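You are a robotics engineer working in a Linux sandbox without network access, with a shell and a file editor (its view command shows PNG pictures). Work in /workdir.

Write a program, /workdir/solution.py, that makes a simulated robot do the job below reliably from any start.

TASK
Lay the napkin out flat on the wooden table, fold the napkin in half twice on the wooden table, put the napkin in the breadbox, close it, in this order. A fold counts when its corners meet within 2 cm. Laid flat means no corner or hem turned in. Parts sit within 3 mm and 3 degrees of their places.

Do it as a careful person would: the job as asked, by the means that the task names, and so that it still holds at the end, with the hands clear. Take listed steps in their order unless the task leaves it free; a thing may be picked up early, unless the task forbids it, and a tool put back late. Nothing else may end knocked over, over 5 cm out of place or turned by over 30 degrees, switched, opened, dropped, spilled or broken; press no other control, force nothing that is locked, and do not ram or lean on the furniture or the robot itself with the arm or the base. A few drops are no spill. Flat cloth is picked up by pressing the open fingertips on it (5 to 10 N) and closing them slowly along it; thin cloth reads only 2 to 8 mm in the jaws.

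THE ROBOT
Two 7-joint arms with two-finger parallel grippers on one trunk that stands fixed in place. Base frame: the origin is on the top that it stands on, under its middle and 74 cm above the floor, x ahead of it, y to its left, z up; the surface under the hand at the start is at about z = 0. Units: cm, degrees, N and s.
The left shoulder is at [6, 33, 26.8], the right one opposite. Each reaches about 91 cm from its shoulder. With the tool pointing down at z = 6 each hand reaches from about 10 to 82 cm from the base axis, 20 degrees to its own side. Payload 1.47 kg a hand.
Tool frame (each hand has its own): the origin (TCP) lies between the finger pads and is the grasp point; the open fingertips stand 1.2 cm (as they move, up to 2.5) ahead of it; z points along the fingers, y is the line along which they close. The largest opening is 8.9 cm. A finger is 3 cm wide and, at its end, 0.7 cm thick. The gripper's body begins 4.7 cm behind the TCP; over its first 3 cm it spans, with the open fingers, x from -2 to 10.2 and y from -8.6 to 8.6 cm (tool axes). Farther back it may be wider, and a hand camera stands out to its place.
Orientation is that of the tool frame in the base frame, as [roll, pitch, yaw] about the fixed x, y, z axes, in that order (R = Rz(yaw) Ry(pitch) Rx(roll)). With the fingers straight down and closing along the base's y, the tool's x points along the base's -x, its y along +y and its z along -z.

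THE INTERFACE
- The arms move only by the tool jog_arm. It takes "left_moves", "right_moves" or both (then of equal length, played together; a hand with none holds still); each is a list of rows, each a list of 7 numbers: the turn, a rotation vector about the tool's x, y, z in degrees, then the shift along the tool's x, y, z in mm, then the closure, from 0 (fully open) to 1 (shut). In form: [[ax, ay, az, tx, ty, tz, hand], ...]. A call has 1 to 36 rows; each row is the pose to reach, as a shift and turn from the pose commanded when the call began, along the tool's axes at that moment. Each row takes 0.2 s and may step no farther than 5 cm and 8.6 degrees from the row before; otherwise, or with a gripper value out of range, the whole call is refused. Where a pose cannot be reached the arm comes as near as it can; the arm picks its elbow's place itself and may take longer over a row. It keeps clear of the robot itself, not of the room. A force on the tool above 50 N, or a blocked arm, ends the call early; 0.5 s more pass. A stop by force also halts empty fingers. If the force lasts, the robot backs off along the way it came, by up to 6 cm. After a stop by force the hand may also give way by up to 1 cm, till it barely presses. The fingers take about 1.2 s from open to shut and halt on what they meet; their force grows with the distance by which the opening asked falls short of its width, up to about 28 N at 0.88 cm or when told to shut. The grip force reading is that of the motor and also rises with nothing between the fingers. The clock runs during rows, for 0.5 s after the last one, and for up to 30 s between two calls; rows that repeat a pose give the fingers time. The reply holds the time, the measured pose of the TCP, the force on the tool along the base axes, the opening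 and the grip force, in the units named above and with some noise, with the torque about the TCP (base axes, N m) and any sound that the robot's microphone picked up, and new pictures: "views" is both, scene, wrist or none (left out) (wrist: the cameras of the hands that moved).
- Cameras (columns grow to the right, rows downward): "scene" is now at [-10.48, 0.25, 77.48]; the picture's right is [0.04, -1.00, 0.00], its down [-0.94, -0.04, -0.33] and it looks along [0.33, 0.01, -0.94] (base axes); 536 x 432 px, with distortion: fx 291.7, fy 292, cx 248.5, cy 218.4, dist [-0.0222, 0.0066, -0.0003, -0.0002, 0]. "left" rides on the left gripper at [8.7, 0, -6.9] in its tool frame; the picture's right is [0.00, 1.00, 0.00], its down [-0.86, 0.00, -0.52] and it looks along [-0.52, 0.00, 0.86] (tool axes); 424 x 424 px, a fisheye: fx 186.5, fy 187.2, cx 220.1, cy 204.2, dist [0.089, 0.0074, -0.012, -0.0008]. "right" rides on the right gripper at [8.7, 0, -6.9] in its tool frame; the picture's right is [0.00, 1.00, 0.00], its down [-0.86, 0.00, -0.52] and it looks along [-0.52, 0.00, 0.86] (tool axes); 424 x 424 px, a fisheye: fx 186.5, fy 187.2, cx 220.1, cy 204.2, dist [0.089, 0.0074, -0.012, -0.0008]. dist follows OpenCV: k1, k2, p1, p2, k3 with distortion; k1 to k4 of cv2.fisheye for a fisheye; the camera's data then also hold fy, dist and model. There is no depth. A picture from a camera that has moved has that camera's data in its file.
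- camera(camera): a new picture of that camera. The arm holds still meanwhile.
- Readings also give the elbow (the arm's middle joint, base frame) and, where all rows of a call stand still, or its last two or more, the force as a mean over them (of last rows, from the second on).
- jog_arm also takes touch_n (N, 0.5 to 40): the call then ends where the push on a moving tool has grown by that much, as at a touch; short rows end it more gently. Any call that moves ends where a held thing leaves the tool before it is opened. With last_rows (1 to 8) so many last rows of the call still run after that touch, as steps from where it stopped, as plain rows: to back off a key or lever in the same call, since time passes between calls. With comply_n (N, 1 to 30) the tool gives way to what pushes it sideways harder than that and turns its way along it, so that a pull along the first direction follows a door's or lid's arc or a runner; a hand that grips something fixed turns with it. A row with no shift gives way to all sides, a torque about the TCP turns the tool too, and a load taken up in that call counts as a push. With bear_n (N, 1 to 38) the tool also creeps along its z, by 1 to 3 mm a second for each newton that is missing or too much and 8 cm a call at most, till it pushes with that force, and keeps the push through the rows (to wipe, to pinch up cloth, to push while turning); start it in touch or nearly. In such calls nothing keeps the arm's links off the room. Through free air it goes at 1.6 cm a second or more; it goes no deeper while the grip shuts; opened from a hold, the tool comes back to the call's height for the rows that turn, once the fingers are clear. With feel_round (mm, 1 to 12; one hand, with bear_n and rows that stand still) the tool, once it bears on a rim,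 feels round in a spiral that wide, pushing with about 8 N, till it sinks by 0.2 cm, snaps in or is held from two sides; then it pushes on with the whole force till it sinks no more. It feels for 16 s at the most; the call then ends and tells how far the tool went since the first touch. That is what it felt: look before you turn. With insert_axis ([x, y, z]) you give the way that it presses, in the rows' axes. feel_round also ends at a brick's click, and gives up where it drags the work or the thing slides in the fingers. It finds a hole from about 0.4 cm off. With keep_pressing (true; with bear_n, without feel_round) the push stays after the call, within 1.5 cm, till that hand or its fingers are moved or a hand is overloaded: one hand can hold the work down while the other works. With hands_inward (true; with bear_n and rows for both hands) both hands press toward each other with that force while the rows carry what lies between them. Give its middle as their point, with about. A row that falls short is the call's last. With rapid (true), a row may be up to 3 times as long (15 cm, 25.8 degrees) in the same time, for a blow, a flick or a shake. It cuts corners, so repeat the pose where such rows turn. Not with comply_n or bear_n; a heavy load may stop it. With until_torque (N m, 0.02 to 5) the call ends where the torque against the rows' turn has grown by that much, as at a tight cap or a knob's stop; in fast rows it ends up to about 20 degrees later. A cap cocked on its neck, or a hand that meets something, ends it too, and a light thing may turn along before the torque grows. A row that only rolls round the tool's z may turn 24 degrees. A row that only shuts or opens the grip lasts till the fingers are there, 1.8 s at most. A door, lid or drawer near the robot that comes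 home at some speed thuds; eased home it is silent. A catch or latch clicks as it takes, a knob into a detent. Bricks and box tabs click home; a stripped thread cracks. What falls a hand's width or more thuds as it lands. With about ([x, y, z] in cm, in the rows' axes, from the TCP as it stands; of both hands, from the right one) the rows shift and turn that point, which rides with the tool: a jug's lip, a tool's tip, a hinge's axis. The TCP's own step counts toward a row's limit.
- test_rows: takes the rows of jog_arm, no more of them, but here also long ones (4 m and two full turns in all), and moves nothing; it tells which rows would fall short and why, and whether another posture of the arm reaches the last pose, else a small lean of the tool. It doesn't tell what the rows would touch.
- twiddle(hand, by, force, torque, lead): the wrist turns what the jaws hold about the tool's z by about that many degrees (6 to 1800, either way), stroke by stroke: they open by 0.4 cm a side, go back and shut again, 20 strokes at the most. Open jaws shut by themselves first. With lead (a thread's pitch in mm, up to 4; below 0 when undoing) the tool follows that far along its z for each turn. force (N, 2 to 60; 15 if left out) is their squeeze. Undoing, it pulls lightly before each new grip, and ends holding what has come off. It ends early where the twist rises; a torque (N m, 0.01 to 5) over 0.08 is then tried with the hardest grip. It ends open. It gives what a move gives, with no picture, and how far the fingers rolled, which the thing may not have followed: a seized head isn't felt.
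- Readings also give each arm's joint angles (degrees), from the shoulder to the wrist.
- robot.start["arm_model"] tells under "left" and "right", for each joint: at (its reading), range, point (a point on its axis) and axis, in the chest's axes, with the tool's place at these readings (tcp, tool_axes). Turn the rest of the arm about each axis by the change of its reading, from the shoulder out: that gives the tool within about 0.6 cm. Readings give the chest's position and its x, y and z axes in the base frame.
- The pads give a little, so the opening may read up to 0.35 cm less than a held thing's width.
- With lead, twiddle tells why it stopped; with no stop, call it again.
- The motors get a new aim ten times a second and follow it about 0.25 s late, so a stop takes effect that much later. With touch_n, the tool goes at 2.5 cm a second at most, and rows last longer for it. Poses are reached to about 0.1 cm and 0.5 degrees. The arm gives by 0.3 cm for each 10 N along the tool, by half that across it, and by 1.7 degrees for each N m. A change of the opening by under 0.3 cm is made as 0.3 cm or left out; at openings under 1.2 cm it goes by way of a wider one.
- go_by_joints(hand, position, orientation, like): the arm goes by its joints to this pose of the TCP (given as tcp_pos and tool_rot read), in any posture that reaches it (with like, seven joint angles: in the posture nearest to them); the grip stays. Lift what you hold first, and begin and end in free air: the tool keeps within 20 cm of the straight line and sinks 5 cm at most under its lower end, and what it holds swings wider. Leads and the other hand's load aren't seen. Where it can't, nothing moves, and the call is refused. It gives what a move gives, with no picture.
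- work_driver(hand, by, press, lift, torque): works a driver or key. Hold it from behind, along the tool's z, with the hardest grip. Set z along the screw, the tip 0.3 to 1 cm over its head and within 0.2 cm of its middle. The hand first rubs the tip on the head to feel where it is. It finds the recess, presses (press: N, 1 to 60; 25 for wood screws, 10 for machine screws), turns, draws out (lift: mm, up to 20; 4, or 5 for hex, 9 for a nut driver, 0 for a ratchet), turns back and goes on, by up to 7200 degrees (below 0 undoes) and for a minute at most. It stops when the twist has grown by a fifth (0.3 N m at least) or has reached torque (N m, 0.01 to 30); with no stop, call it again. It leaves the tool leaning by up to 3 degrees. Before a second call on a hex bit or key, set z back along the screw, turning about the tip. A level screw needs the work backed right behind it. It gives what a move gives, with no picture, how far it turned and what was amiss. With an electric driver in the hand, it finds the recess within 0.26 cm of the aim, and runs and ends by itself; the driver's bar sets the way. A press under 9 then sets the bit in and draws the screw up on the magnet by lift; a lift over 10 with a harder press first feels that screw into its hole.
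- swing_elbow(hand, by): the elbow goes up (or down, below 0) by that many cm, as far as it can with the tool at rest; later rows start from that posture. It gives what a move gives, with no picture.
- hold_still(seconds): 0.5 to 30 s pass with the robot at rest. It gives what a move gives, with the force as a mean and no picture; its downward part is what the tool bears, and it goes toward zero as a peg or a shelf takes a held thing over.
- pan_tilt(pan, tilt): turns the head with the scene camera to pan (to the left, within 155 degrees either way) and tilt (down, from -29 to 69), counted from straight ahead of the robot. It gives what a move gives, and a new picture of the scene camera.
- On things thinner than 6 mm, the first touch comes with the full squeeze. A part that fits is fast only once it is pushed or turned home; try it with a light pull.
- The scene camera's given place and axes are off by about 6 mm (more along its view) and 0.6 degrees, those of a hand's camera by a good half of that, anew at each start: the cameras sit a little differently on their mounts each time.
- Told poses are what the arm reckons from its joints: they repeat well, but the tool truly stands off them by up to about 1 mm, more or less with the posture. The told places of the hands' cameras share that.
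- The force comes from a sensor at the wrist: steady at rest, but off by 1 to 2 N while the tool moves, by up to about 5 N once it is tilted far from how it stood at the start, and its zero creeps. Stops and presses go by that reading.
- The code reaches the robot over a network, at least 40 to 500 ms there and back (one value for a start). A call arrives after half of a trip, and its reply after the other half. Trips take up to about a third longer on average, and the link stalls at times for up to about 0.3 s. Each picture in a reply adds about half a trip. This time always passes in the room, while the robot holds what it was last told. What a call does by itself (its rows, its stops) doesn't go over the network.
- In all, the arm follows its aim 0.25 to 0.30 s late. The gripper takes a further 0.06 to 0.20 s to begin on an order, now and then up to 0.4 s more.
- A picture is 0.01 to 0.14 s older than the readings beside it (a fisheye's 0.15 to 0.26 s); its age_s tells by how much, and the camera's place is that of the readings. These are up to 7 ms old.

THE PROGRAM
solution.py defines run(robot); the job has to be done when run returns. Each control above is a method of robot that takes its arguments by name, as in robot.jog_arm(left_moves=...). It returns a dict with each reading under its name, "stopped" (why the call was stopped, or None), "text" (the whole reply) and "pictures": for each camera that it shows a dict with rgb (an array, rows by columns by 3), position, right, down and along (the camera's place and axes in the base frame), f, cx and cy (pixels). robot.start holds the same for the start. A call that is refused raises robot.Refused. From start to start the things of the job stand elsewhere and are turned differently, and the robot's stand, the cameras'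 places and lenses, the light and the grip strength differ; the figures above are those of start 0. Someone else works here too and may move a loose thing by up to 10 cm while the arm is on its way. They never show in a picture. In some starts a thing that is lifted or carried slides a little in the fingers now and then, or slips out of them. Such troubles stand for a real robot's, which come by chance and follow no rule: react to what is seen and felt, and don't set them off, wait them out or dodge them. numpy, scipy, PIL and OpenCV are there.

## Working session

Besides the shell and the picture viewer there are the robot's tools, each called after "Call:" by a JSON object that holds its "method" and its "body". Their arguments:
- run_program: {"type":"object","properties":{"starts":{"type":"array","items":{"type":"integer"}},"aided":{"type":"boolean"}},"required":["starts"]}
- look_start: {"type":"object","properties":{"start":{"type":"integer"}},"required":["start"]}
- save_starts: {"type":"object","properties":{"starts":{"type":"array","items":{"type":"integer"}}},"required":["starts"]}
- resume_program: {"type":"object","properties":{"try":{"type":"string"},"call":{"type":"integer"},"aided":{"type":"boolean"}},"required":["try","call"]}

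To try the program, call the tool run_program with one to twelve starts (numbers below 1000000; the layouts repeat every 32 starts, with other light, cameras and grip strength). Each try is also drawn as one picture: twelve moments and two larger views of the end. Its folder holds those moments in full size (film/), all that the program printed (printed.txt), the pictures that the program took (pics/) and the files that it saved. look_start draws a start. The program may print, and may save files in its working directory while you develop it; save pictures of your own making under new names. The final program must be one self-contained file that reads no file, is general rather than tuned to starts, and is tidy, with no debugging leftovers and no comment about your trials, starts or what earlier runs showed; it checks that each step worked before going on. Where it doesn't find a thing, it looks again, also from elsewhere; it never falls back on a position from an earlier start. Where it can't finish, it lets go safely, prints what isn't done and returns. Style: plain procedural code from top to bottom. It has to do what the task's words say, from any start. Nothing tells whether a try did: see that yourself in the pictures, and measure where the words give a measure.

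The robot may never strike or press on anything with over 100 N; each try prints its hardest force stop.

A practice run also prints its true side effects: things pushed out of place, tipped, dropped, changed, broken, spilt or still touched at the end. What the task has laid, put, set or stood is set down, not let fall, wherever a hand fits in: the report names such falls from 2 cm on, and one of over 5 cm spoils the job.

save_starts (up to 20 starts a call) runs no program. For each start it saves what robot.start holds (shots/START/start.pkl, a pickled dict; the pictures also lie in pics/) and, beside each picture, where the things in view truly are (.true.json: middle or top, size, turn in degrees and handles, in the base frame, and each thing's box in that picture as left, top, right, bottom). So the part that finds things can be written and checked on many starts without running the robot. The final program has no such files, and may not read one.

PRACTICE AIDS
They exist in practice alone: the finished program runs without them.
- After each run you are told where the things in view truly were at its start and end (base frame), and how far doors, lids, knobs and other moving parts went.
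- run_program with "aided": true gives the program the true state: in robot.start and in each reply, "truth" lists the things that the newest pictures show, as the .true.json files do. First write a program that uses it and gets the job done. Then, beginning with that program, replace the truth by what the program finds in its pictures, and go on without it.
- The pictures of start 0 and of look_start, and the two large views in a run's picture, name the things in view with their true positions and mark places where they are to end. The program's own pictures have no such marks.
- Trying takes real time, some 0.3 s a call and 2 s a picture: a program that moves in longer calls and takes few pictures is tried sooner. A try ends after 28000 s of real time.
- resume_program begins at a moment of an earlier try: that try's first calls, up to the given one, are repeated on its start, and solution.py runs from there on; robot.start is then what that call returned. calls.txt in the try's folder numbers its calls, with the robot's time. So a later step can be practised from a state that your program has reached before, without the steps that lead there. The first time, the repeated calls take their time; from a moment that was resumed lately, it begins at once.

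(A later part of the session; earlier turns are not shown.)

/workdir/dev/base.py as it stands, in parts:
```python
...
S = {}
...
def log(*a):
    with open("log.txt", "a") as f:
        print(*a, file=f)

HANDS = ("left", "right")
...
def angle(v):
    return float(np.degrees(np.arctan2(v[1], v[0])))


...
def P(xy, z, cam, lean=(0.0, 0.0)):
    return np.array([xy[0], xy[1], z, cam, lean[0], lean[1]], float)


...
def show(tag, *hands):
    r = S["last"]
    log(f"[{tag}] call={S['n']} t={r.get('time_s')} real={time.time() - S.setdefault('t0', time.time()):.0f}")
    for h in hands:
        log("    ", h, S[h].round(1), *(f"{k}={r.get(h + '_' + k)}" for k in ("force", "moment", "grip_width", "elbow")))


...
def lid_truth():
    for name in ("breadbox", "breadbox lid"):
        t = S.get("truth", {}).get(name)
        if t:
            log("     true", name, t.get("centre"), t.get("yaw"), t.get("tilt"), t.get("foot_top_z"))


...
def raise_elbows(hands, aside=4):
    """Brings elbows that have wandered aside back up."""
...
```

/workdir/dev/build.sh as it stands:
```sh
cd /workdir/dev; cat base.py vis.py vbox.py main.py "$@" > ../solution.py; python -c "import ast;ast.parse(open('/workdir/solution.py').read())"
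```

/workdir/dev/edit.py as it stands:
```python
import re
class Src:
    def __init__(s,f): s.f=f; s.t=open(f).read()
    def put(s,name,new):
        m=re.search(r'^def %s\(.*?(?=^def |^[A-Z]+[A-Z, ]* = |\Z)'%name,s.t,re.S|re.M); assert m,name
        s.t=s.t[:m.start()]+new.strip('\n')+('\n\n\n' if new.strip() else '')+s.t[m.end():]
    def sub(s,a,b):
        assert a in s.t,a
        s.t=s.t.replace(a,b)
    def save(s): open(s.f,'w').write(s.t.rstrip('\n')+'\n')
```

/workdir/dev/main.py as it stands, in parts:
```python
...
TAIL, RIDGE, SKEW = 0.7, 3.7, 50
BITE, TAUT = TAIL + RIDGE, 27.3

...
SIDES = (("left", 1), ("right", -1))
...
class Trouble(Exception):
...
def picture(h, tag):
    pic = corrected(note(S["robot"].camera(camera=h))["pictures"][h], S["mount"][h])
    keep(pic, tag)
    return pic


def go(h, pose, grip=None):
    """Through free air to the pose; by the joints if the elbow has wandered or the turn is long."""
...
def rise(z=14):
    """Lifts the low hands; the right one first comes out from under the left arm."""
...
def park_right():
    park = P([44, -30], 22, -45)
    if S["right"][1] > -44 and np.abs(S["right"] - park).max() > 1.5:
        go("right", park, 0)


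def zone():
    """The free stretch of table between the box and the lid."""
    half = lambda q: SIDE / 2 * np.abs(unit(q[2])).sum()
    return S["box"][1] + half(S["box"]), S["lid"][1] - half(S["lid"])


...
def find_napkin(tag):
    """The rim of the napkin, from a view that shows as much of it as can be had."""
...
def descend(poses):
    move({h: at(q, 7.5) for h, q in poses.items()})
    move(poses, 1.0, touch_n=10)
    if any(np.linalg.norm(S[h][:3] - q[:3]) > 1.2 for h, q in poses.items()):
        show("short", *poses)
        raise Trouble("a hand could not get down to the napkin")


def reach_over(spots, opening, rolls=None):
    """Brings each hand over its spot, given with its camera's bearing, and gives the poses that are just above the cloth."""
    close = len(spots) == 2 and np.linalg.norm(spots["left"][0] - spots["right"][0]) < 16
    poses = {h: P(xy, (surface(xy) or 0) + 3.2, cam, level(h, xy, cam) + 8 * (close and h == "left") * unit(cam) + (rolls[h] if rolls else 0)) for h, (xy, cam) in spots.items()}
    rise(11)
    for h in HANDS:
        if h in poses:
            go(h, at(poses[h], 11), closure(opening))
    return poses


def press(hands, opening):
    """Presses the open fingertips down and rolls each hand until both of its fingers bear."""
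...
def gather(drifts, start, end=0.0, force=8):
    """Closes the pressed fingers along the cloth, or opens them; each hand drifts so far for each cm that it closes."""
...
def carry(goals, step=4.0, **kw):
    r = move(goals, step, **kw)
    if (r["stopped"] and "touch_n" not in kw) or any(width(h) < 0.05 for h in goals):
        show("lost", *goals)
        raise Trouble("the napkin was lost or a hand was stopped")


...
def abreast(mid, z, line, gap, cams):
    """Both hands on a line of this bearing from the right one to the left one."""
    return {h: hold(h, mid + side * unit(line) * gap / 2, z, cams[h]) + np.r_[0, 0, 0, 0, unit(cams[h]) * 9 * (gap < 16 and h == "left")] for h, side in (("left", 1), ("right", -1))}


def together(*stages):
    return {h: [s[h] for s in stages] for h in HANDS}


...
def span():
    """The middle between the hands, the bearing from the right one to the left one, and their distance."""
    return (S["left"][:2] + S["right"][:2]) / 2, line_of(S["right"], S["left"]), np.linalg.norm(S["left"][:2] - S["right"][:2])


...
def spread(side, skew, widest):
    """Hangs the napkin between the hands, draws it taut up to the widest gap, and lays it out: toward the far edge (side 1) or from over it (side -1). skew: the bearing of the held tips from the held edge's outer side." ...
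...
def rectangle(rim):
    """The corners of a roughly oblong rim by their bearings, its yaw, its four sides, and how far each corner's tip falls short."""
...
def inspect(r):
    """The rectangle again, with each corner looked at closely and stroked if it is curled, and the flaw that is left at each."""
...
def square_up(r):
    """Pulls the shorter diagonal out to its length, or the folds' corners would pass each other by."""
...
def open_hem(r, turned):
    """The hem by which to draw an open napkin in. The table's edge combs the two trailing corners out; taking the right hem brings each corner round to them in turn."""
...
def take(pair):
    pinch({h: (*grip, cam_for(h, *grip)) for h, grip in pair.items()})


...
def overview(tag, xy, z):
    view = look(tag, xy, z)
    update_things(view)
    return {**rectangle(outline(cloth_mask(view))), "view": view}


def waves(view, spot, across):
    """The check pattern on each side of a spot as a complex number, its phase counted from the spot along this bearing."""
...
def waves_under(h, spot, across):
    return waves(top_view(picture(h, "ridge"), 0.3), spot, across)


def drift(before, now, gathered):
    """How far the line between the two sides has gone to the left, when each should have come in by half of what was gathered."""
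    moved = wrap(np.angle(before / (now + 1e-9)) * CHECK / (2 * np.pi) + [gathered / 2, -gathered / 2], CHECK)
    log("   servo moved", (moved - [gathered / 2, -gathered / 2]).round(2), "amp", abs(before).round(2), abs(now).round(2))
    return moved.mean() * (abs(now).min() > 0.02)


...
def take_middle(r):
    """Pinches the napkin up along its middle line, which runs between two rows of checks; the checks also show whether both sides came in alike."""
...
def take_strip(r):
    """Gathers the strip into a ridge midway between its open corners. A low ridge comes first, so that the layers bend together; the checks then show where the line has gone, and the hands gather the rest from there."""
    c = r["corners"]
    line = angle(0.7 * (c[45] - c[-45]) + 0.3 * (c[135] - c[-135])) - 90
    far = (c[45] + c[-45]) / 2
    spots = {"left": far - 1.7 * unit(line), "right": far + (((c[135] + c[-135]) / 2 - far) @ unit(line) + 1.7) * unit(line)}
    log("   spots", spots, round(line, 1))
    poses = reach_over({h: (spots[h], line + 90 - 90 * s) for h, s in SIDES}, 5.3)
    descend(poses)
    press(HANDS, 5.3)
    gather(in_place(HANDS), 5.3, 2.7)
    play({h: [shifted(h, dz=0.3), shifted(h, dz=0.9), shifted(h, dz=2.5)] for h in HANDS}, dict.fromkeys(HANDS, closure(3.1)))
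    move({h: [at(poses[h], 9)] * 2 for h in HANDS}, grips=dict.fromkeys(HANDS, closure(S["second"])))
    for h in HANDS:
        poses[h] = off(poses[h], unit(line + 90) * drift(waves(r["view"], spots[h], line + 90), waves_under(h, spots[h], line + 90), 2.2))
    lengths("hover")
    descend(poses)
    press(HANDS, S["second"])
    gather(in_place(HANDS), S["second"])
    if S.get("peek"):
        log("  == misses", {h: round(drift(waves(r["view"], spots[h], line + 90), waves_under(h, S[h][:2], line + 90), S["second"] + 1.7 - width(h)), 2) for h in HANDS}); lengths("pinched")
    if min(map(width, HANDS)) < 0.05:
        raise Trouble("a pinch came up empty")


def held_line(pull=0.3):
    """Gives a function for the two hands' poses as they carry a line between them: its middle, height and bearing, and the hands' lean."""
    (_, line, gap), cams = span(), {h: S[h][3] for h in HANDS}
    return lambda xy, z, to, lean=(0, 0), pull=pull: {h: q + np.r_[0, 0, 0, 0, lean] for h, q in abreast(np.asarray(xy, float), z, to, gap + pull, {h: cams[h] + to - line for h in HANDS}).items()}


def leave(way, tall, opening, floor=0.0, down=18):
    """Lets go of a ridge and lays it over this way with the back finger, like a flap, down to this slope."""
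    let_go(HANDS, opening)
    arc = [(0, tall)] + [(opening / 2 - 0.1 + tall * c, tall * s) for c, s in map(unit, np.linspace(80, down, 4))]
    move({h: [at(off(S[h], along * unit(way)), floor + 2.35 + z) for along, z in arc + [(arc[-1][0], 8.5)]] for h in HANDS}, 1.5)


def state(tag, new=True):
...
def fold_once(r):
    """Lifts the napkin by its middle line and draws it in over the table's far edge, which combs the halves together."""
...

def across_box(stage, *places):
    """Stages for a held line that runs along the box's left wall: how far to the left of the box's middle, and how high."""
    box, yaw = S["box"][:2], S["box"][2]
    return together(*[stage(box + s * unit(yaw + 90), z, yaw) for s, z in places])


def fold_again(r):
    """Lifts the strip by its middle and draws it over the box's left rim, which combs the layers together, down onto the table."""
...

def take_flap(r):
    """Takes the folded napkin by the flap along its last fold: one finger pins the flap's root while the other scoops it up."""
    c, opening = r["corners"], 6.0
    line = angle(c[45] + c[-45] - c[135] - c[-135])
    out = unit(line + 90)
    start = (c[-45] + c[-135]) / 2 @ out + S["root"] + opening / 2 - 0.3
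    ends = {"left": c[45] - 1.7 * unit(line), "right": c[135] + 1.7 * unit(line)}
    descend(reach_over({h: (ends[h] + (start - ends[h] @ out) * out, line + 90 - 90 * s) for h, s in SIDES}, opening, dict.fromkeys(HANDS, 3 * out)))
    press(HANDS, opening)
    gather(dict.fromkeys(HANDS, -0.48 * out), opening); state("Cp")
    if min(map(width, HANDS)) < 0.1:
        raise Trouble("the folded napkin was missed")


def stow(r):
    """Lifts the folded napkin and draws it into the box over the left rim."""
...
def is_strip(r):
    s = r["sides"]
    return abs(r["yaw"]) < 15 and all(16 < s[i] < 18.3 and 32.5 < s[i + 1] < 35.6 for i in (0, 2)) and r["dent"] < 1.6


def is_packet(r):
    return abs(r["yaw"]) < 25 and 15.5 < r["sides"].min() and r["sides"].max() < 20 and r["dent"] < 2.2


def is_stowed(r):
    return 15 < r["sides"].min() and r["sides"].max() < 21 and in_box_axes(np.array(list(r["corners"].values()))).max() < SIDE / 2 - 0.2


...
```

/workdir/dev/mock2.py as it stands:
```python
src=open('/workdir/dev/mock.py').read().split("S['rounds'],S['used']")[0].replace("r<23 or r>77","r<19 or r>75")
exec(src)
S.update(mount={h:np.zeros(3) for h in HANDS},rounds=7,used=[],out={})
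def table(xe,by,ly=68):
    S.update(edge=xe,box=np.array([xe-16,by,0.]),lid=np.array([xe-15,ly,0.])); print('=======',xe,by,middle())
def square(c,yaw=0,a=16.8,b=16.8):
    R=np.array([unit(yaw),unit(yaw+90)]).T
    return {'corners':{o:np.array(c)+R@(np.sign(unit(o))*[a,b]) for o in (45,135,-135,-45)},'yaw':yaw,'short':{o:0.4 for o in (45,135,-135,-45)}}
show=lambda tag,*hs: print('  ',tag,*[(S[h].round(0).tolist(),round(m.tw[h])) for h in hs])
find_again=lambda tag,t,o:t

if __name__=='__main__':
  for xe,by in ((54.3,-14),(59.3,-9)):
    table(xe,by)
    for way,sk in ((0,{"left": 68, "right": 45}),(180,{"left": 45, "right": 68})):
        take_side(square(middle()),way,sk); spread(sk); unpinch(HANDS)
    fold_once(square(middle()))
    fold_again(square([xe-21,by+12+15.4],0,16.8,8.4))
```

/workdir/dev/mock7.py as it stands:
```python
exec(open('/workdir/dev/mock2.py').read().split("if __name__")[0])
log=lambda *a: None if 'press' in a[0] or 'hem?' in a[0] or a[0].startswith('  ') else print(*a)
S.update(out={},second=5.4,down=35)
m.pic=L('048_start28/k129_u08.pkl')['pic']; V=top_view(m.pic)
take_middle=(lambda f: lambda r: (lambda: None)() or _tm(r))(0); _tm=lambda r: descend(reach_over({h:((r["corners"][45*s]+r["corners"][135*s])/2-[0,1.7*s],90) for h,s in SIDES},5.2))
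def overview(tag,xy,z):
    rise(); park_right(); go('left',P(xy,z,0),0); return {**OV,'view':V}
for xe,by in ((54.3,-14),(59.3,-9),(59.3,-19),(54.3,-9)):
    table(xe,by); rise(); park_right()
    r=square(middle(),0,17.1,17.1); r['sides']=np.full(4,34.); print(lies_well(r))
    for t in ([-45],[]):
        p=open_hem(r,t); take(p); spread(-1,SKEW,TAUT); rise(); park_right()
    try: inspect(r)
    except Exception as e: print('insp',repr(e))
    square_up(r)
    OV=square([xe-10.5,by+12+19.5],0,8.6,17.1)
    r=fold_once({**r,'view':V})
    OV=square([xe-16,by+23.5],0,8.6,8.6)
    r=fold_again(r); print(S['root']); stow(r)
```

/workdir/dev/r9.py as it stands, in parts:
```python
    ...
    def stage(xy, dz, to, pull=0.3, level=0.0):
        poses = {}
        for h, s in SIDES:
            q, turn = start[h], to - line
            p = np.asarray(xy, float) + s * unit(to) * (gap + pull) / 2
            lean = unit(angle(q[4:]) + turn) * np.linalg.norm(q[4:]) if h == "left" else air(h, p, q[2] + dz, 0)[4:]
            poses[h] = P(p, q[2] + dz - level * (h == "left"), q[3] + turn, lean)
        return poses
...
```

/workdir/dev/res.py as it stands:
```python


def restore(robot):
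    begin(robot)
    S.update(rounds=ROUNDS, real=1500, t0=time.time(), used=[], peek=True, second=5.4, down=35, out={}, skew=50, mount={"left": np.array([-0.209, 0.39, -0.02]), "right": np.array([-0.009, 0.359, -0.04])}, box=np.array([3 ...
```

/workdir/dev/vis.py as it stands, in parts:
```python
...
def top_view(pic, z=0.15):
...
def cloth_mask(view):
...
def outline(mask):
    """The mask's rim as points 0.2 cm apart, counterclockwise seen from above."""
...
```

View /tmp/a.png

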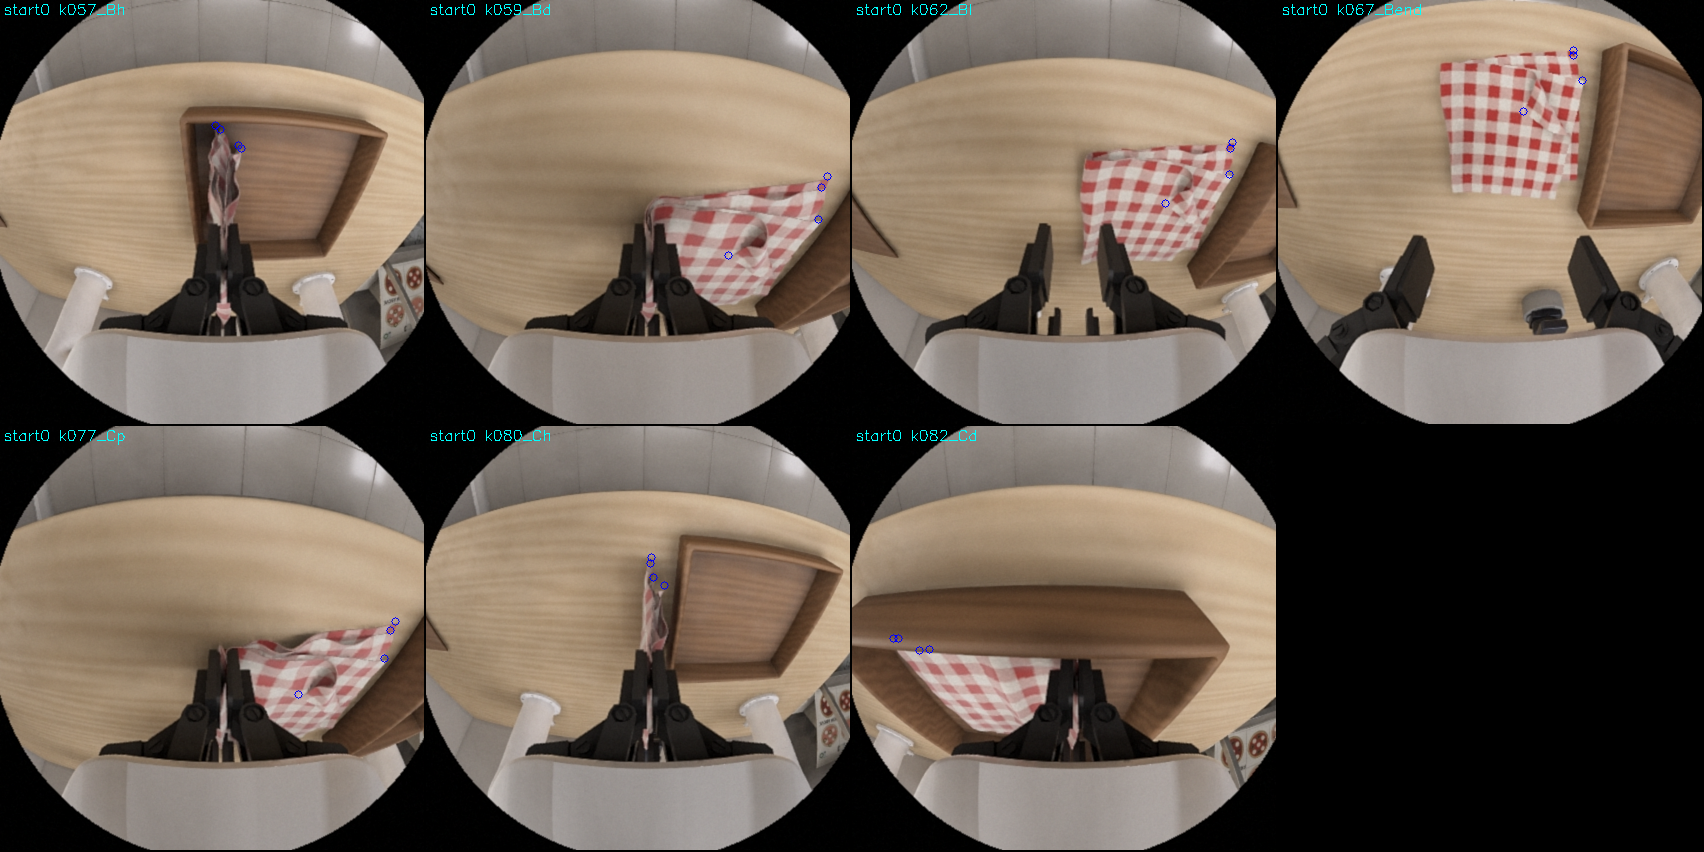

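```bash
cd /workdir/dev; awk '/^def take_strip/,/^def in_box_axes/' main_v9.py | grep -v "^$"; cd ../runs; for d in 051_*; do if grep -q "== Bp" $d/log.txt; then echo $d; grep "== \(Ae\|Bp\|Bh\|Bd\|Be\|Ce\)\|== misses {" $d/log.txt | sed 's/call [0-9]* //; s/np.float64//g' | cut -c1-150; fi; done
```

```text
def take_strip(r):
    """Gathers the strip into a ridge midway between its open corners. A low ridge comes first, so that the layers bend together; the checks then show where the line has gone, and the hands gather the rest from there."""
    c = r["corners"]
    line = angle(0.7 * (c[45] - c[-45]) + 0.3 * (c[135] - c[-135])) - 90
    far = (c[45] + c[-45]) / 2
    spots = {"left": far - 1.7 * unit(line), "right": far + (((c[135] + c[-135]) / 2 - far) @ unit(line) + 1.7) * unit(line)}
    log("   spots", spots, round(line, 1))
    poses = reach_over({h: (spots[h], line + 90 - 90 * s) for h, s in SIDES}, 5.6)
    descend(poses)
    press(HANDS, 5.6)
    gather(in_place(HANDS), 5.6, 3.0)
    play({h: [shifted(h, dz=0.3), shifted(h, dz=0.9), shifted(h, dz=2.5)] for h in HANDS}, dict.fromkeys(HANDS, closure(3.4)))
    move({h: [at(poses[h], 9)] * 2 for h in HANDS}, grips=dict.fromkeys(HANDS, closure(8.6)))
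    for h in HANDS:
        poses[h] = off(poses[h], unit(line + 90) * (0.2 + drift(waves(r["view"], spots[h], line + 90), waves_under(h, spots[h], line + 90), 2.2)))
    lengths("hover")
    descend(poses)
    press(HANDS, 8.6)
    gather(in_place(HANDS), 8.6)
    if S.get("peek"):
        log("  == misses", {h: round(drift(waves(r["view"], spots[h], line + 90), waves_under(h, S[h][:2], line + 90), 10.2 - width(h)), 2) for h in HANDS}); lengths("pinched")
    if min(map(width, HANDS)) < 0.05:
        raise Trouble("a pinch came up empty")
def held_line(pull=0.3):
    """Gives a function for the two hands' poses as they carry a line between them: its middle, height and bearing, and the hands' lean."""
    (_, line, gap), cams = span(), {h: S[h][3] for h in HANDS}
    return lambda xy, z, to, lean=(0, 0), pull=pull: {h: q + np.r_[0, 0, 0, 0, lean] for h, q in abreast(np.asarray(xy, float), z, to, gap + pull, {h: cams[h] + to - line for h in HANDS}).items()}
def leave(way, tall):
    """Lets go of a ridge and lays it over this way with the back finger, like a flap."""
    let_go(HANDS, 3.6)
    arc = [(0, 2.35 + tall)] + [(1.7 + tall * c, 2.35 + tall * s) for c, s in map(unit, (80, 55, 35, 18))]
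    move({h: [at(off(S[h], along * unit(way)), z) for along, z in arc + [(arc[-1][0], 10)]] for h in HANDS}, 1.5)
def state(tag, new=True):
    if S.get("peek"):
        if new:
            picture("left", tag)
        if "truth" in S:
            k = np.array(S["truth"]["napkin"]["own_corners"])
            log("  ==", tag, "call", S["n"], "w", width("left"), width("right"), "k0", k[0], "rel0", (k[1:] - k[0]).round(1).tolist(), "top", S["truth"]["napkin"]["top_z"], "max", pairs()[5].round(1))
def fold_once(r):
    """Lifts the napkin by its middle line and draws it in over the table's far edge, which combs the halves together."""
    take_middle(r)
    (mid, line, _), stage = span(), held_line()
    x, y = S["edge"], zone()[0] + 19.5
    carry(together(stage(mid, 19, line), stage([x + 3, y], 20, 90), stage([x + 3, y], 20, 90)), 2.5); state("Ah")
    carry(together(*[stage([x + s, y], z, 90) for s, z in ((3, 9), (-1, 6.5), (-8, 4.4), (-16.5, 3.4))]), 2); state("Ad")
    leave(180, 1.5)
    r = overview("Aend", [x - 14, y], 24); state("Ae", False)
    return r
def fold_again(r):
    """Lifts the strip by its middle and trails it down toward the box."""
    take_strip(r); state("Bp", False)
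    (mid, line, _), stage = span(), held_line()
    y = zone()[0] + 10.5
    run = np.clip(27 - y, 15, 19)
    x = max(S["box"][0], min(42, 38 + 2 * (y + run - 26)))
    carry(together(stage(mid, 18.5, line), stage([x, y + run], 18.5, 0), stage([x, y + run], 18.5, 0)), 2.5); state("Bh")
    carry(together(*[stage([x, y + run * t], z, 0) for t, z in ((1, 16.2), (0.62, 14.2), (0.36, 10.3), (0.13, 5.6), (0, 3.3))]), 2); state("Bd")
    leave(-90, 3.4)
    r = overview("Bend", [x - 4, y + 2], 18); state("Be", False)
    return r
def take_fold(r):
    """Takes the folded napkin by the very edge of its last fold, so that its layers stay as they lie, and lifts that edge; bites deeper if it comes out."""
    for bite in (1.0, 1.3, 1.7, 1.3):
        ends = {"left": r["corners"][-45], "right": r["corners"][-135]}
        line, opening = angle(ends["left"] - ends["right"]), 1.4 + bite
        inward = unit(line + 90)
        descend(reach_over({h: (ends[h] - 1.7 * s * unit(line) + (bite - opening / 2) * inward, line + 90 - 90 * s) for h, s in SIDES}, opening, dict.fromkeys(HANDS, -7 * inward)))
        play({h: [S[h]] * 6 for h in HANDS}, bear_n=6)
        gather(dict.fromkeys(HANDS, 0.45 * inward), opening, force=6); state("Cp")
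        low = {h: at(S[h], 3.0) for h in HANDS}
        if min(map(width, HANDS)) > 0.05:
            mid, line, _ = span()
            move(held_line(0.2)(mid - 0.6 * inward, 6, line), 1.0); state("Cl")
            if min(map(width, HANDS)) > 0.05:
                return
            move(low, 1.0)
        log("   MISSED the fold", bite)
        let_go(HANDS, opening)
        r = overview("Cagain", (ends["left"] + ends["right"]) / 2 + [-4, 10], 18)
    raise Trouble("the folded napkin could not be picked up")
def stow(r):
    """Draws the folded napkin into the box over the left rim."""
    take_fold(r)
    box, yaw, stage = S["box"][:2], S["box"][2], held_line(0)
    left = unit(yaw + 90)
    carry(together(stage(box + 14.5 * left, 8.5, yaw), stage(box + 10 * left, 8.7, yaw)), 2); state("Cr")
    carry(together(*[stage(box + s * left, z, yaw, lean * left) for s, z, lean in ((4, 7, 4), (-3, 4.6, 10), (-8, 3.5, 12), (-8, 3.5, 12))]), 2); state("Cd")
    let_go(HANDS, 1.8)
    move({h: shifted(h, dy=1.5, dz=12) for h in HANDS}, 2.5)
    go("left", P(box - [4, 0], 19, 0), 0)
    pic = picture("left", "Cend"); state("Ce", False); lid_truth()
    return rectangle(outline(cloth_mask(top_view(pic, 1.0))))
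def in_box_axes(xy):
051_start1
  == Ae w 8.84 8.87 k0 [58.3 35.7  0.1] rel0 [[-1.7, 0.6, 0.0], [0.1, -33.9, 0.0], [0.3, -34.6, 0.0]] top 1.5 max 35.3
  == misses {'left': (-0.25), 'right': (-0.66)}
  == Bp w 1.33 0.41 k0 [58.8 30.7  0.1] rel0 [[-1.5, 0.8, 0.0], [-0.2, -24.1, 0.0], [0.0, -24.7, 0.1]] top 4.4 max 25.5
  == Bh w 1.33 0.36 k0 [51.9 26.9  3.8] rel0 [[-1.4, 0.7, -1.2], [-0.8, 0.7, -1.1], [0.2, -0.5, -1.2]] top 19.6 max 2.0
  == Bd w 1.33 0.41 k0 [52.2 20.5  0.5] rel0 [[-1.4, 0.9, -0.1], [-0.5, 0.7, 0.1], [0.1, 0.5, -0.4]] top 5.2 max 1.7
  == Be w 8.84 8.87 k0 [52.2 20.5  0.5] rel0 [[-1.4, 0.9, -0.1], [-0.5, 0.8, 0.1], [0.1, 0.5, -0.4]] top 2.0 max 1.7
  == Ce w 8.87 8.84 k0 [52.9 -8.4  0.8] rel0 [[-3.4, 3.7, 0.5], [-1.7, 3.2, 1.4], [-0.7, 3.3, -0.1]] top 2.4 max 5.0
051_start10
  == Ae w 8.9 8.9 k0 [58.7  0.3  1. ] rel0 [[0.1, 34.3, -0.9], [-1.3, 34.8, -0.9], [-1.1, 1.9, 0.0]] top 1.5 max 34.8
  == misses {'left': (-0.27), 'right': (-0.14)}
  == Bp w 0.32 1.25 k0 [58.9  5.3  0.1] rel0 [[0.4, 23.9, 0.0], [-1.1, 25.0, 0.0], [-1.6, 1.6, 0.1]] top 4.6 max 25.0
  == Bh w 0.32 1.25 k0 [52.7 25.4  2.6] rel0 [[-0.4, 1.8, 1.5], [-1.9, 2.0, -0.1], [-1.7, 0.8, 0.9]] top 19.8 max 2.8
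  == Bd w 0.32 1.25 k0 [53.3 21.2  0.5] rel0 [[-0.7, -0.6, 0.2], [-2.2, 0.6, -0.2], [-0.7, 0.6, -0.3]] top 5.2 max 2.3
  == Be w 8.9 8.9 k0 [53.2 21.3  0.5] rel0 [[-0.6, -0.7, 0.2], [-2.1, 0.5, -0.2], [-0.6, 0.5, -0.3]] top 1.9 max 2.2
  == Ce w 8.9 8.83 k0 [53.1 -4.9  0.8] rel0 [[-0.9, -2.7, 0.1], [-3.0, -0.2, 0.2], [-0.5, -0.1, 0.0]] top 2.2 max 3.3
051_start2
  == Ae w 8.86 8.89 k0 [50.9 -0.1  0.2] rel0 [[3.0, 1.4, -0.1], [2.4, 35.3, 0.1], [2.4, 34.0, -0.1]] top 1.8 max 35.4
  == misses {'left': (-0.25), 'right': (0.19)}
  == Bp w 0.73 0.24 k0 [50.4  4.9  0.2] rel0 [[3.0, 1.1, -0.1], [3.5, 24.8, 0.2], [3.6, 23.6, -0.1]] top 4.6 max 25.0
  == Bh w 0.35 0.24 k0 [45.8 26.4  2.5] rel0 [[3.2, 0.3, 1.9], [1.8, 1.3, -0.1], [1.6, 0.5, 0.2]] top 20.0 max 3.7
  == Bd w 0.53 0.24 k0 [46.1 21.5  0.1] rel0 [[3.2, -3.7, 0.0], [2.3, 0.7, 0.0], [1.8, 0.2, 0.0]] top 5.3 max 4.9
  == Be w 8.89 8.89 k0 [46.3 21.3  0.1] rel0 [[3.2, -3.7, 0.0], [2.2, 0.8, 0.2], [1.8, 0.3, 0.0]] top 2.0 max 4.9
  == Ce w 8.89 8.89 k0 [43.9 -3.9  0.7] rel0 [[3.3, -1.7, 0.0], [3.6, -2.1, 0.3], [1.2, 0.0, 0.0]] top 2.6 max 4.2
051_start3
  == Ae w 8.85 8.85 k0 [53.4  6.7  0.2] rel0 [[-0.3, 0.3, 0.1], [-0.6, 34.6, 0.1], [-1.2, 34.3, -0.1]] top 1.5 max 34.6
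  == misses {'left': (-0.17), 'right': (-0.31)}
  == Bp w 1.22 1.25 k0 [53.  11.2  0.1] rel0 [[-0.3, 0.4, 0.1], [0.0, 25.3, 0.1], [-0.9, 25.2, 0.0]] top 3.8 max 25.3
  == Bh w 1.18 1.25 k0 [49.9 29.1  2.3] rel0 [[0.6, -0.4, 1.7], [-1.4, 1.1, 0.0], [-1.1, 1.0, -0.1]] top 18.9 max 3.0
  == Bd w 1.18 1.25 k0 [50.2 26.8  0.1] rel0 [[-0.8, -2.8, 0.0], [-1.2, 0.7, 0.2], [-1.4, 0.6, 0.1]] top 4.4 max 3.5
  == Be w 8.89 8.85 k0 [50.2 26.8  0.1] rel0 [[-0.8, -2.8, 0.0], [-1.2, 0.6, 0.1], [-1.4, 0.6, 0.1]] top 2.3 max 3.5
  == Ce w 8.89 8.89 k0 [46.8  0.6  0.7] rel0 [[1.0, -1.8, 0.0], [-0.9, -1.4, 0.6], [-2.2, 0.6, 0.2]] top 2.7 max 4.0
051_start7
  == Ae w 8.89 8.84 k0 [58.2 35.   0.4] rel0 [[-0.3, -33.8, 1.3], [-0.3, -34.4, 0.0], [-0.4, -0.1, -0.3]] top 1.7 max 34.4
  == misses {'left': (-0.33), 'right': (-0.19)}
  == Bp w 1.25 0.23 k0 [58.5 30.1  0.4] rel0 [[-0.9, -24.4, 1.2], [-1.1, -25.4, 0.0], [-0.4, 0.0, -0.3]] top 4.4 max 25.4
  == Bh w 1.25 0.23 k0 [52.4 28.   3.1] rel0 [[-1.0, -2.5, -0.6], [-1.9, -1.8, -2.2], [-0.5, -0.8, -0.3]] top 19.6 max 3.4
  == Bd w 1.25 0.23 k0 [52.8 21.1  1. ] rel0 [[-0.7, 0.1, -0.9], [-1.9, 1.5, -0.9], [-0.3, 0.1, -0.5]] top 5.0 max 2.6
  == Be w 8.84 8.89 k0 [52.8 21.1  1. ] rel0 [[-0.7, 0.1, -0.9], [-1.9, 1.5, -0.9], [-0.3, 0.1, -0.5]] top 1.9 max 2.6
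051_start9
  == Ae w 8.88 8.84 k0 [58.  30.7  0.1] rel0 [[-1.1, -34.5, 0.0], [-0.2, -33.9, 0.0], [0.6, -0.2, 0.0]] top 1.3 max 34.5
  == misses {'left': (-0.18), 'right': (-0.0)}
  == Bp w 0.4 0.43 k0 [59.1 25.1  0.1] rel0 [[-1.9, -23.8, 0.0], [-0.9, -22.9, 0.1], [0.4, -0.4, 0.0]] top 4.4 max 23.9
  == Bh w 0.4 0.4 k0 [52.3 24.   3.2] rel0 [[-1.2, -0.8, -0.6], [-0.5, -2.2, 0.4], [0.3, -0.2, 0.6]] top 19.7 max 2.3
  == Bd w 0.4 0.4 k0 [52.9 15.7  0.1] rel0 [[-1.2, 0.4, 0.0], [-0.6, -0.7, 0.0], [0.3, -0.4, 0.0]] top 5.2 max 1.7
  == Be w 8.88 8.88 k0 [52.9 15.7  0.1] rel0 [[-1.2, 0.4, 0.0], [-0.6, -0.7, 0.0], [0.2, -0.3, 0.0]] top 1.5 max 1.6
```

```bash
cd /workdir/dev; cp main.py main_v10.py; cp base.py base_v10.py; python - <<'E'
from edit import Src
s=Src('main.py')
s.sub('8 * (close and h == "left") * unit(cam)','8 * (close and h == "right") * unit(cam)')
s.sub('unit(cams[h]) * 9 * (gap < 16 and h == "left")','unit(cams[h]) * 9 * (gap < 16 and h == "right")')
s.sub("BITE, TAUT = TAIL + RIDGE, 27.3","BITE, TAUT, SLANT = TAIL + RIDGE, 27.3, 34")
s.sub('''    spots = {"left": far - 1.7 * unit(line), "right": far + (((c[135] + c[-135]) / 2 - far) @ unit(line) + 1.7) * unit(line)}''',
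'''    spots = {"left": far + (((c[135] + c[-135]) / 2 - far) @ unit(line) + 1.7) * unit(line), "right": far - 1.7 * unit(line)}''')
s.sub("poses = reach_over({h: (spots[h], line + 90 - 90 * s) for h, s in SIDES}, 5.3)","poses = reach_over({h: (spots[h], line + 90 + 90 * s) for h, s in SIDES}, 5.3)")
s.sub('unit(line + 90) * drift(waves(r["view"], spots[h], line + 90), waves_under(h, spots[h], line + 90), 2.2))','unit(line + 90) * (0.15 + drift(waves(r["view"], spots[h], line + 90), waves_under(h, spots[h], line + 90), 2.2)))')
s.put('fold_once','''def fold_once(r):
    """Lifts the napkin by its middle line and draws it in over the table's far edge, which combs the halves together. It is laid down aslant, so that the wrists can turn the next fold to that edge too."""
    take_middle(r)
    (mid, line, _), stage = span(), held_line()
    end = np.array([0.6 * S["edge"] - 0.9, max(27, zone()[0] + 27)])
    arc = lambda turn: end + 38 * (unit(90 - SLANT) - unit(90 - turn))[::-1][::-1] * [1, 1]
    out = [S["edge"] + 3, arc(0)[1]]
    carry(together(stage(mid, 19, line), stage(out, 20, 90), stage(out, 20, 90)), 2.5); state("Ah")
    carry(together(stage(out, 9, 90), *[stage(arc(SLANT * t), z, 90 - SLANT * t) for t, z in ((0, 6), (0.25, 4.6), (0.5, 4), (0.75, 3.6), (1, 3.4))]), 2); state("Ad")
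    leave(180 - SLANT, 1.5, 3.6)
    r = overview("Aend", [36, end[1] - 3], 26); state("Ae", False)
    return r
'''.replace("[::-1][::-1] * [1, 1]",""))
s.put('across_box','')
s.put('fold_again','''def fold_again(r):
    """Lifts the strip by its middle and draws it in over the far edge in the same way."""
    take_strip(r); state("Bp", False)
    (mid, line, _), stage = span(), held_line()
    x, y = S["edge"], max(15, zone()[0] + 18)
    carry(together(stage(mid, 18, line), stage([x + 3, y], 19, 90), stage([x + 3, y], 19, 90)), 2.5); state("Bh")
    raise_elbows(HANDS)
    carry(together(*[stage([x + s, y], z, 90) for s, z in ((3, 9), (-1, 6.5), (-8, 4.4), (-16.5, 3.4))]), 2); state("Bd")
    root = span()[0]
    leave(180, (S["second"] + 2.2) / 2 - 0.8, 3.0, down=S["down"]); state("Bl")
    r = overview("Bend", root + [1, 0], 18); state("Be", False)
    S["root"] = ((r["corners"][45] + r["corners"][-45]) / 2 - root)[0]
    log("   root", round(S["root"], 2))
    return r
''')
s.put('take_flap','''def take_flap(r):
    """Takes the folded napkin by the flap along its last fold: one finger pins the flap's root while the other scoops it up."""
    c, opening = r["corners"], 6.0
    line = angle(c[45] + c[135] - c[-45] - c[-135])
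    line = (line + angle(c[135] - c[-135])) / 2
    out = unit(line + 90)
    start = (c[45] + c[-45]) / 2 @ out + S["root"] + opening / 2 - 0.3
    ends = {"left": c[135] - 1.7 * unit(line), "right": c[-135] + 1.7 * unit(line)}
    descend(reach_over({h: (ends[h] + (start - ends[h] @ out) * out, line - 90 + 90 * s) for h, s in SIDES}, opening, dict.fromkeys(HANDS, 3 * out)))
    press(HANDS, opening)
    gather(dict.fromkeys(HANDS, -0.48 * out), opening); state("Cp")
    if min(map(width, HANDS)) < 0.1:
        raise Trouble("the folded napkin was missed")
''')
s.put('stow','''def stow(r):
    """Lifts the folded napkin and draws it into the box over the far rim."""
    take_flap(r)
    (mid, line, _), stage, hang = span(), held_line(0.1), S["root"] + 4.5
    box, yaw = S["box"][:2], S["box"][2]
    past = lambda s, z: stage(box + s * unit(yaw), z, yaw + 90)
    beyond = max(19, S["edge"] + 3 - box[0])
    carry(together(stage(mid - 8 * unit(line + 90), hang, line), stage([box[0] + beyond, mid[1]], hang + 1, 90), past(beyond, hang + 1), past(beyond, hang + 1)), 2.5); state("Ch")
    raise_elbows(HANDS)
    carry(together(past(beyond, 11), past(11.6, 10.5), past(7.5, 9.5), past(3, 5), past(-5, 3.9)), 2); state("Cd")
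    leave(yaw + 180, 16.3 - S["root"], 2.0, 0.6, 35)
    go("left", P(box - [4, 0], 19, 0), 0)
    pic = picture("left", "Cend"); state("Ce", False); lid_truth()
    return rectangle(outline(cloth_mask(top_view(pic, 1.0))))
''')
s.sub('return abs(r["yaw"]) < 15 and all(16 < s[i]','return abs(r["yaw"] + SLANT) < 10 and all(16 < s[i]')
s.save()
E
python - <<'E'
import numpy as np
unit=lambda d:np.array([np.cos(np.radians(d)),np.sin(np.radians(d))])
end=np.array([31.7,27])
for t in (0,17,34): print(end+38*(unit(90-34)-unit(90-t)))
E
cd /workdir/dev; python - <<'E'
s=open('mock7.py').read()
s=s.replace("OV=square([xe-10.5,by+12+19.5],0,8.6,17.1)","OV=square(np.array([0.6*xe-0.9,max(27,by+39)])+6.3*unit(-34),-34,8.6,17.1)").replace("OV=square([xe-16,by+23.5],0,8.6,8.6)","OV=square([xe-11,max(15,by+30)],0,8.6,8.6)")
s=s.replace("    for t in ([-45],[]):\n        p=open_hem(r,t); take(p); spread(-1,SKEW,TAUT); rise(); park_right()\n","").replace("    try: inspect(r)\n    except Exception as e: print('insp',repr(e))\n    square_up(r)\n","")
s=s.replace("S.update(out={},","state=lambda tag,*a: show(tag,*HANDS)\nS.update(out={},")
open('mock9.py','w').write(s)
E
cd /tmp/m; python /workdir/dev/mock9.py 2>&1 | cut -c1-200 | head -70
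```

```text
[52.94933033 20.50342776]
[41.83920555 22.16384703]
[31.7 27. ]
======= 54.3 -14 [36.5 33. ]
True
   Ah ([57.0, 36.0, 20.0, 90.0, -0.0, -0.0], 87) ([57.0, 5.0, 20.0, 90.0, -0.0, 0.0], 54)
   Ad ([40.0, 40.0, 3.0, 56.0, -0.0, 0.0], 45) ([23.0, 14.0, 3.0, 56.0, -0.0, 0.0], -14)
   Ae ([36.0, 24.0, 26.0, 0.0, -0.0, 0.0], 17) ([44.0, -30.0, 22.0, -45.0, 0.0, -0.0], -50)
   gathered ([31.0, 27.0, 3.0, 146.0, 0.0, 0.0], 159) ([43.0, 20.0, 3.0, -34.0, 7.0, -4.0], -89)
   gathered ([31.0, 27.0, 3.0, 146.0, 0.0, 0.0], 158) ([43.0, 20.0, 3.0, -34.0, 7.0, -4.0], -89)
   Bp ([31.0, 27.0, 3.0, 146.0, 0.0, 0.0], 158) ([43.0, 20.0, 3.0, -34.0, 7.0, -4.0], -89)
   Bh ([57.0, 23.0, 19.0, 90.0, 0.0, 0.0], 101) ([57.0, 9.0, 19.0, -90.0, -1.0, -10.0], -129)
   Bd ([38.0, 23.0, 3.0, 90.0, 0.0, 0.0], 107) ([38.0, 9.0, 3.0, -90.0, -0.0, -9.0], -143)
   Bl ([34.0, 23.0, 11.0, 90.0, 0.0, 0.0], 109) ([34.0, 9.0, 11.0, -90.0, -0.0, -9.0], -146)
   Be ([39.0, 16.0, 18.0, -0.0, -0.0, 0.0], 27) ([44.0, -30.0, 22.0, -45.0, 0.0, 0.0], -50)
14.099999999353493
   gathered ([38.0, 23.0, 3.0, 90.0, -3.0, 0.0], 108) ([38.0, 9.0, 3.0, -90.0, -3.0, -8.0], -143)
   Cp ([38.0, 23.0, 3.0, 90.0, -3.0, 0.0], 108) ([38.0, 9.0, 3.0, -90.0, -3.0, -8.0], -143)
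   Ch ([57.0, -7.0, 20.0, 90.0, -0.0, -0.0], 128) ([57.0, -21.0, 20.0, -90.0, -0.0, -9.0], -103)
   Cd ([33.0, -7.0, 4.0, 90.0, -0.0, -0.0], 146) ([33.0, -21.0, 4.0, -90.0, 0.0, -9.0], -114)
   Ce ([34.0, -14.0, 19.0, 0.0, -0.0, 0.0], 59) ([36.0, -54.0, 22.0, -45.0, 0.0, 0.0], -10)
======= 59.3 -9 [41.5 25. ]
True
   Ah ([62.0, 39.0, 20.0, 90.0, -0.0, 0.0], 84) ([62.0, 8.0, 20.0, 90.0, -6.0, -5.0], 54)
   Ad ([43.0, 43.0, 3.0, 56.0, 0.0, 0.0], 41) ([26.0, 17.0, 3.0, 56.0, -0.0, -0.0], -12)
   Ae ([36.0, 27.0, 26.0, -0.0, 1.0, -0.0], 11) ([44.0, -30.0, 22.0, -45.0, -0.0, -0.0], -50)
   gathered ([34.0, 30.0, 3.0, 146.0, 0.0, 0.0], 151) ([46.0, 23.0, 3.0, -34.0, 7.0, -4.0], -89)
   gathered ([34.0, 30.0, 3.0, 146.0, 0.0, 0.0], 151) ([46.0, 23.0, 3.0, -34.0, 7.0, -4.0], -89)
   Bp ([34.0, 30.0, 3.0, 146.0, 0.0, 0.0], 151) ([46.0, 23.0, 3.0, -34.0, 7.0, -4.0], -89)
   Bh ([62.0, 28.0, 19.0, 90.0, 0.0, 0.0], 95) ([62.0, 14.0, 19.0, -90.0, -12.0, -19.0], -128)
   Bd ([43.0, 28.0, 3.0, 90.0, 0.0, 0.0], 98) ([43.0, 14.0, 3.0, -90.0, -0.0, -9.0], -142)
   Bl ([39.0, 28.0, 11.0, 90.0, 0.0, 0.0], 99) ([39.0, 14.0, 11.0, -90.0, -0.0, -9.0], -145)
   Be ([44.0, 21.0, 18.0, -0.0, -0.0, 0.0], 18) ([44.0, -30.0, 22.0, -45.0, 0.0, 0.0], -50)
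14.099999995688101
   gathered ([43.0, 28.0, 3.0, 90.0, -3.0, 0.0], 98) ([43.0, 14.0, 3.0, -90.0, -3.0, -8.0], -142)
   Cp ([43.0, 28.0, 3.0, 90.0, -3.0, 0.0], 98) ([43.0, 14.0, 3.0, -90.0, -3.0, -8.0], -142)
   Ch ([62.0, -2.0, 20.0, 90.0, -1.0, 1.0], 122) ([62.0, -16.0, 20.0, -90.0, -0.0, -9.0], -107)
   Cd ([38.0, -2.0, 4.0, 90.0, -0.0, 0.0], 137) ([38.0, -16.0, 4.0, -90.0, 0.0, -9.0], -118)
   Ce ([39.0, -9.0, 19.0, -0.0, -0.0, 0.0], 52) ([36.0, -54.0, 22.0, -45.0, 0.0, 0.0], -10)
======= 59.3 -19 [41.5 25. ]
True
   Ah ([62.0, 36.0, 20.0, 90.0, -0.0, 0.0], 87) ([62.0, 5.0, 20.0, 90.0, -4.0, -3.0], 56)
   Ad ([43.0, 40.0, 3.0, 56.0, 0.0, 0.0], 46) ([26.0, 14.0, 3.0, 56.0, -0.0, -0.0], -11)
   Ae ([36.0, 24.0, 26.0, -0.0, 0.0, -0.0], 17) ([44.0, -30.0, 22.0, -45.0, -0.0, -0.0], -50)
   gathered ([34.0, 27.0, 3.0, 146.0, 0.0, 0.0], 157) ([46.0, 20.0, 3.0, -34.0, 7.0, -4.0], -87)
   gathered ([34.0, 27.0, 3.0, 146.0, 0.0, 0.0], 157) ([46.0, 20.0, 3.0, -34.0, 7.0, -4.0], -87)
   Bp ([34.0, 27.0, 3.0, 146.0, 0.0, 0.0], 157) ([46.0, 20.0, 3.0, -34.0, 7.0, -4.0], -87)
   Bh ([62.0, 22.0, 19.0, 90.0, 0.0, 0.0], 101) ([62.0, 8.0, 19.0, -90.0, -6.0, -14.0], -125)
   Bd ([43.0, 22.0, 3.0, 90.0, 0.0, 0.0], 107) ([43.0, 8.0, 3.0, -90.0, -0.0, -9.0], -138)
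   Bl ([39.0, 22.0, 11.0, 90.0, 0.0, 0.0], 108) ([39.0, 8.0, 11.0, -90.0, -0.0, -9.0], -141)
   Be ([44.0, 15.0, 18.0, -0.0, -0.0, 0.0], 25) ([44.0, -30.0, 22.0, -45.0, 0.0, 0.0], -50)
14.09999999662751
   gathered ([43.0, 22.0, 3.0, 90.0, -3.0, 0.0], 107) ([43.0, 8.0, 3.0, -90.0, -3.0, -8.0], -138)
   Cp ([43.0, 22.0, 3.0, 90.0, -3.0, 0.0], 107) ([43.0, 8.0, 3.0, -90.0, -3.0, -8.0], -138)
   Ch ([62.0, -12.0, 20.0, 90.0, -11.0, 9.0], 128) ([62.0, -26.0, 20.0, -90.0, -0.0, -9.0], -97)
   Cd ([38.0, -12.0, 4.0, 90.0, -0.0, 0.0], 144) ([38.0, -26.0, 4.0, -90.0, 0.0, -9.0], -102)
   Ce ([39.0, -19.0, 19.0, 0.0, -0.0, 0.0], 57) ([36.0, -54.0, 22.0, -45.0, 0.0, 0.0], -10)
======= 54.3 -9 [36.5 33. ]
True
   Ah ([57.0, 39.0, 20.0, 90.0, -0.0, 0.0], 83) ([57.0, 8.0, 20.0, 90.0, -0.0, 0.0], 51)
   Ad ([40.0, 43.0, 3.0, 56.0, 0.0, 0.0], 40) ([23.0, 17.0, 3.0, 56.0, 0.0, 0.0], -15)
   Ae ([36.0, 27.0, 26.0, -0.0, 0.0, -0.0], 11) ([44.0, -30.0, 22.0, -45.0, 0.0, 0.0], -50)
   gathered ([31.0, 30.0, 3.0, 146.0, 0.0, 0.0], 152) ([43.0, 23.0, 3.0, -34.0, 7.0, -4.0], -91)
   gathered ([31.0, 30.0, 3.0, 146.0, 0.0, 0.0], 152) ([43.0, 23.0, 3.0, -34.0, 7.0, -4.0], -91)
   Bp ([31.0, 30.0, 3.0, 146.0, 0.0, 0.0], 152) ([43.0, 23.0, 3.0, -34.0, 7.0, -4.0], -91)
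   Bh ([57.0, 28.0, 19.0, 90.0, 0.0, 0.0], 95) ([57.0, 14.0, 19.0, -90.0, -6.0, -14.0], -132)
   Bd ([38.0, 28.0, 3.0, 90.0, 0.0, 0.0], 99) ([38.0, 14.0, 3.0, -90.0, -0.0, -9.0], -146)
   Bl ([34.0, 28.0, 11.0, 90.0, 0.0, 0.0], 100) ([34.0, 14.0, 11.0, -90.0, -0.0, -9.0], -149)
   Be ([39.0, 21.0, 18.0, -0.0, 0.0, 0.0], 20) ([44.0, -30.0, 22.0, -45.0, 0.0, 0.0], -50)
14.099999996995628
   gathered ([38.0, 28.0, 3.0, 90.0, -3.0, 0.0], 99) ([38.0, 14.0, 3.0, -90.0, -3.0, -8.0], -146)
   Cp ([38.0, 28.0, 3.0, 90.0, -3.0, 0.0], 99) ([38.0, 14.0, 3.0, -90.0, -3.0, -8.0], -146)
   Ch ([57.0, -2.0, 20.0, 90.0, -0.0, -0.0], 124) ([57.0, -16.0, 20.0, -90.0, -0.0, -9.0], -108)
```

```bash
cd /workdir/dev; cat > r17.py <<'E'


def run(robot):
    restore(robot)
    r = rectangle(find_napkin("u")["rim"])
    r = fold_once(r); log("strip", is_strip(r))
    r = fold_again(r); log("packet", is_packet(r))
    r = stow(r); log("stowed", is_stowed(r))
E
sh build.sh res.py r17.py
```

```text
(no output)
```

Call:
{"method": "resume_program", "body": {"try": "035_start0", "call": 185, "aided": true}}

```text
start 0: the program ran to its end; ended at 583 s after 80 calls; force stops 0; side effects: none; picture: runs/053_start0/film.png
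truly, at the start (base frame, cm): napkin middle [7.6, 58.5, 1.8], its own corners [[5.6, 62.8, 0.1], [13.8, 66.0, 1.2], [14.9, 55.0, 0.4], [-1.5, 51.3, 0.1]], 27% lying open; wooden table top [15.3, 16.0, 0.0], turned -90.0 degrees; breadbox inside top [38.3, -14.0, 0.6], turned 90.0 degrees; breadbox lid middle [39.3, 58.0, 2.1], turned 90.0 degrees; breadbox middle [38.3, -14.0, 2.5], turned 90.0 degrees
truly, at the end (base frame, cm): napkin middle [39.8, -13.2, 0.8], its own corners [[48.8, -20.8, 0.8], [48.5, -20.3, 0.9], [48.1, -21.3, 1.0], [48.5, -20.8, 0.7]], 26% lying open; wooden table top [15.3, 16.0, 0.0], turned -90.0 degrees; breadbox inside top [38.3, -14.0, 0.6], turned 90.0 degrees; breadbox lid middle [39.2, 66.9, 2.1], turned 90.0 degrees; breadbox middle [38.3, -14.0, 2.5], turned 90.0 degrees
```

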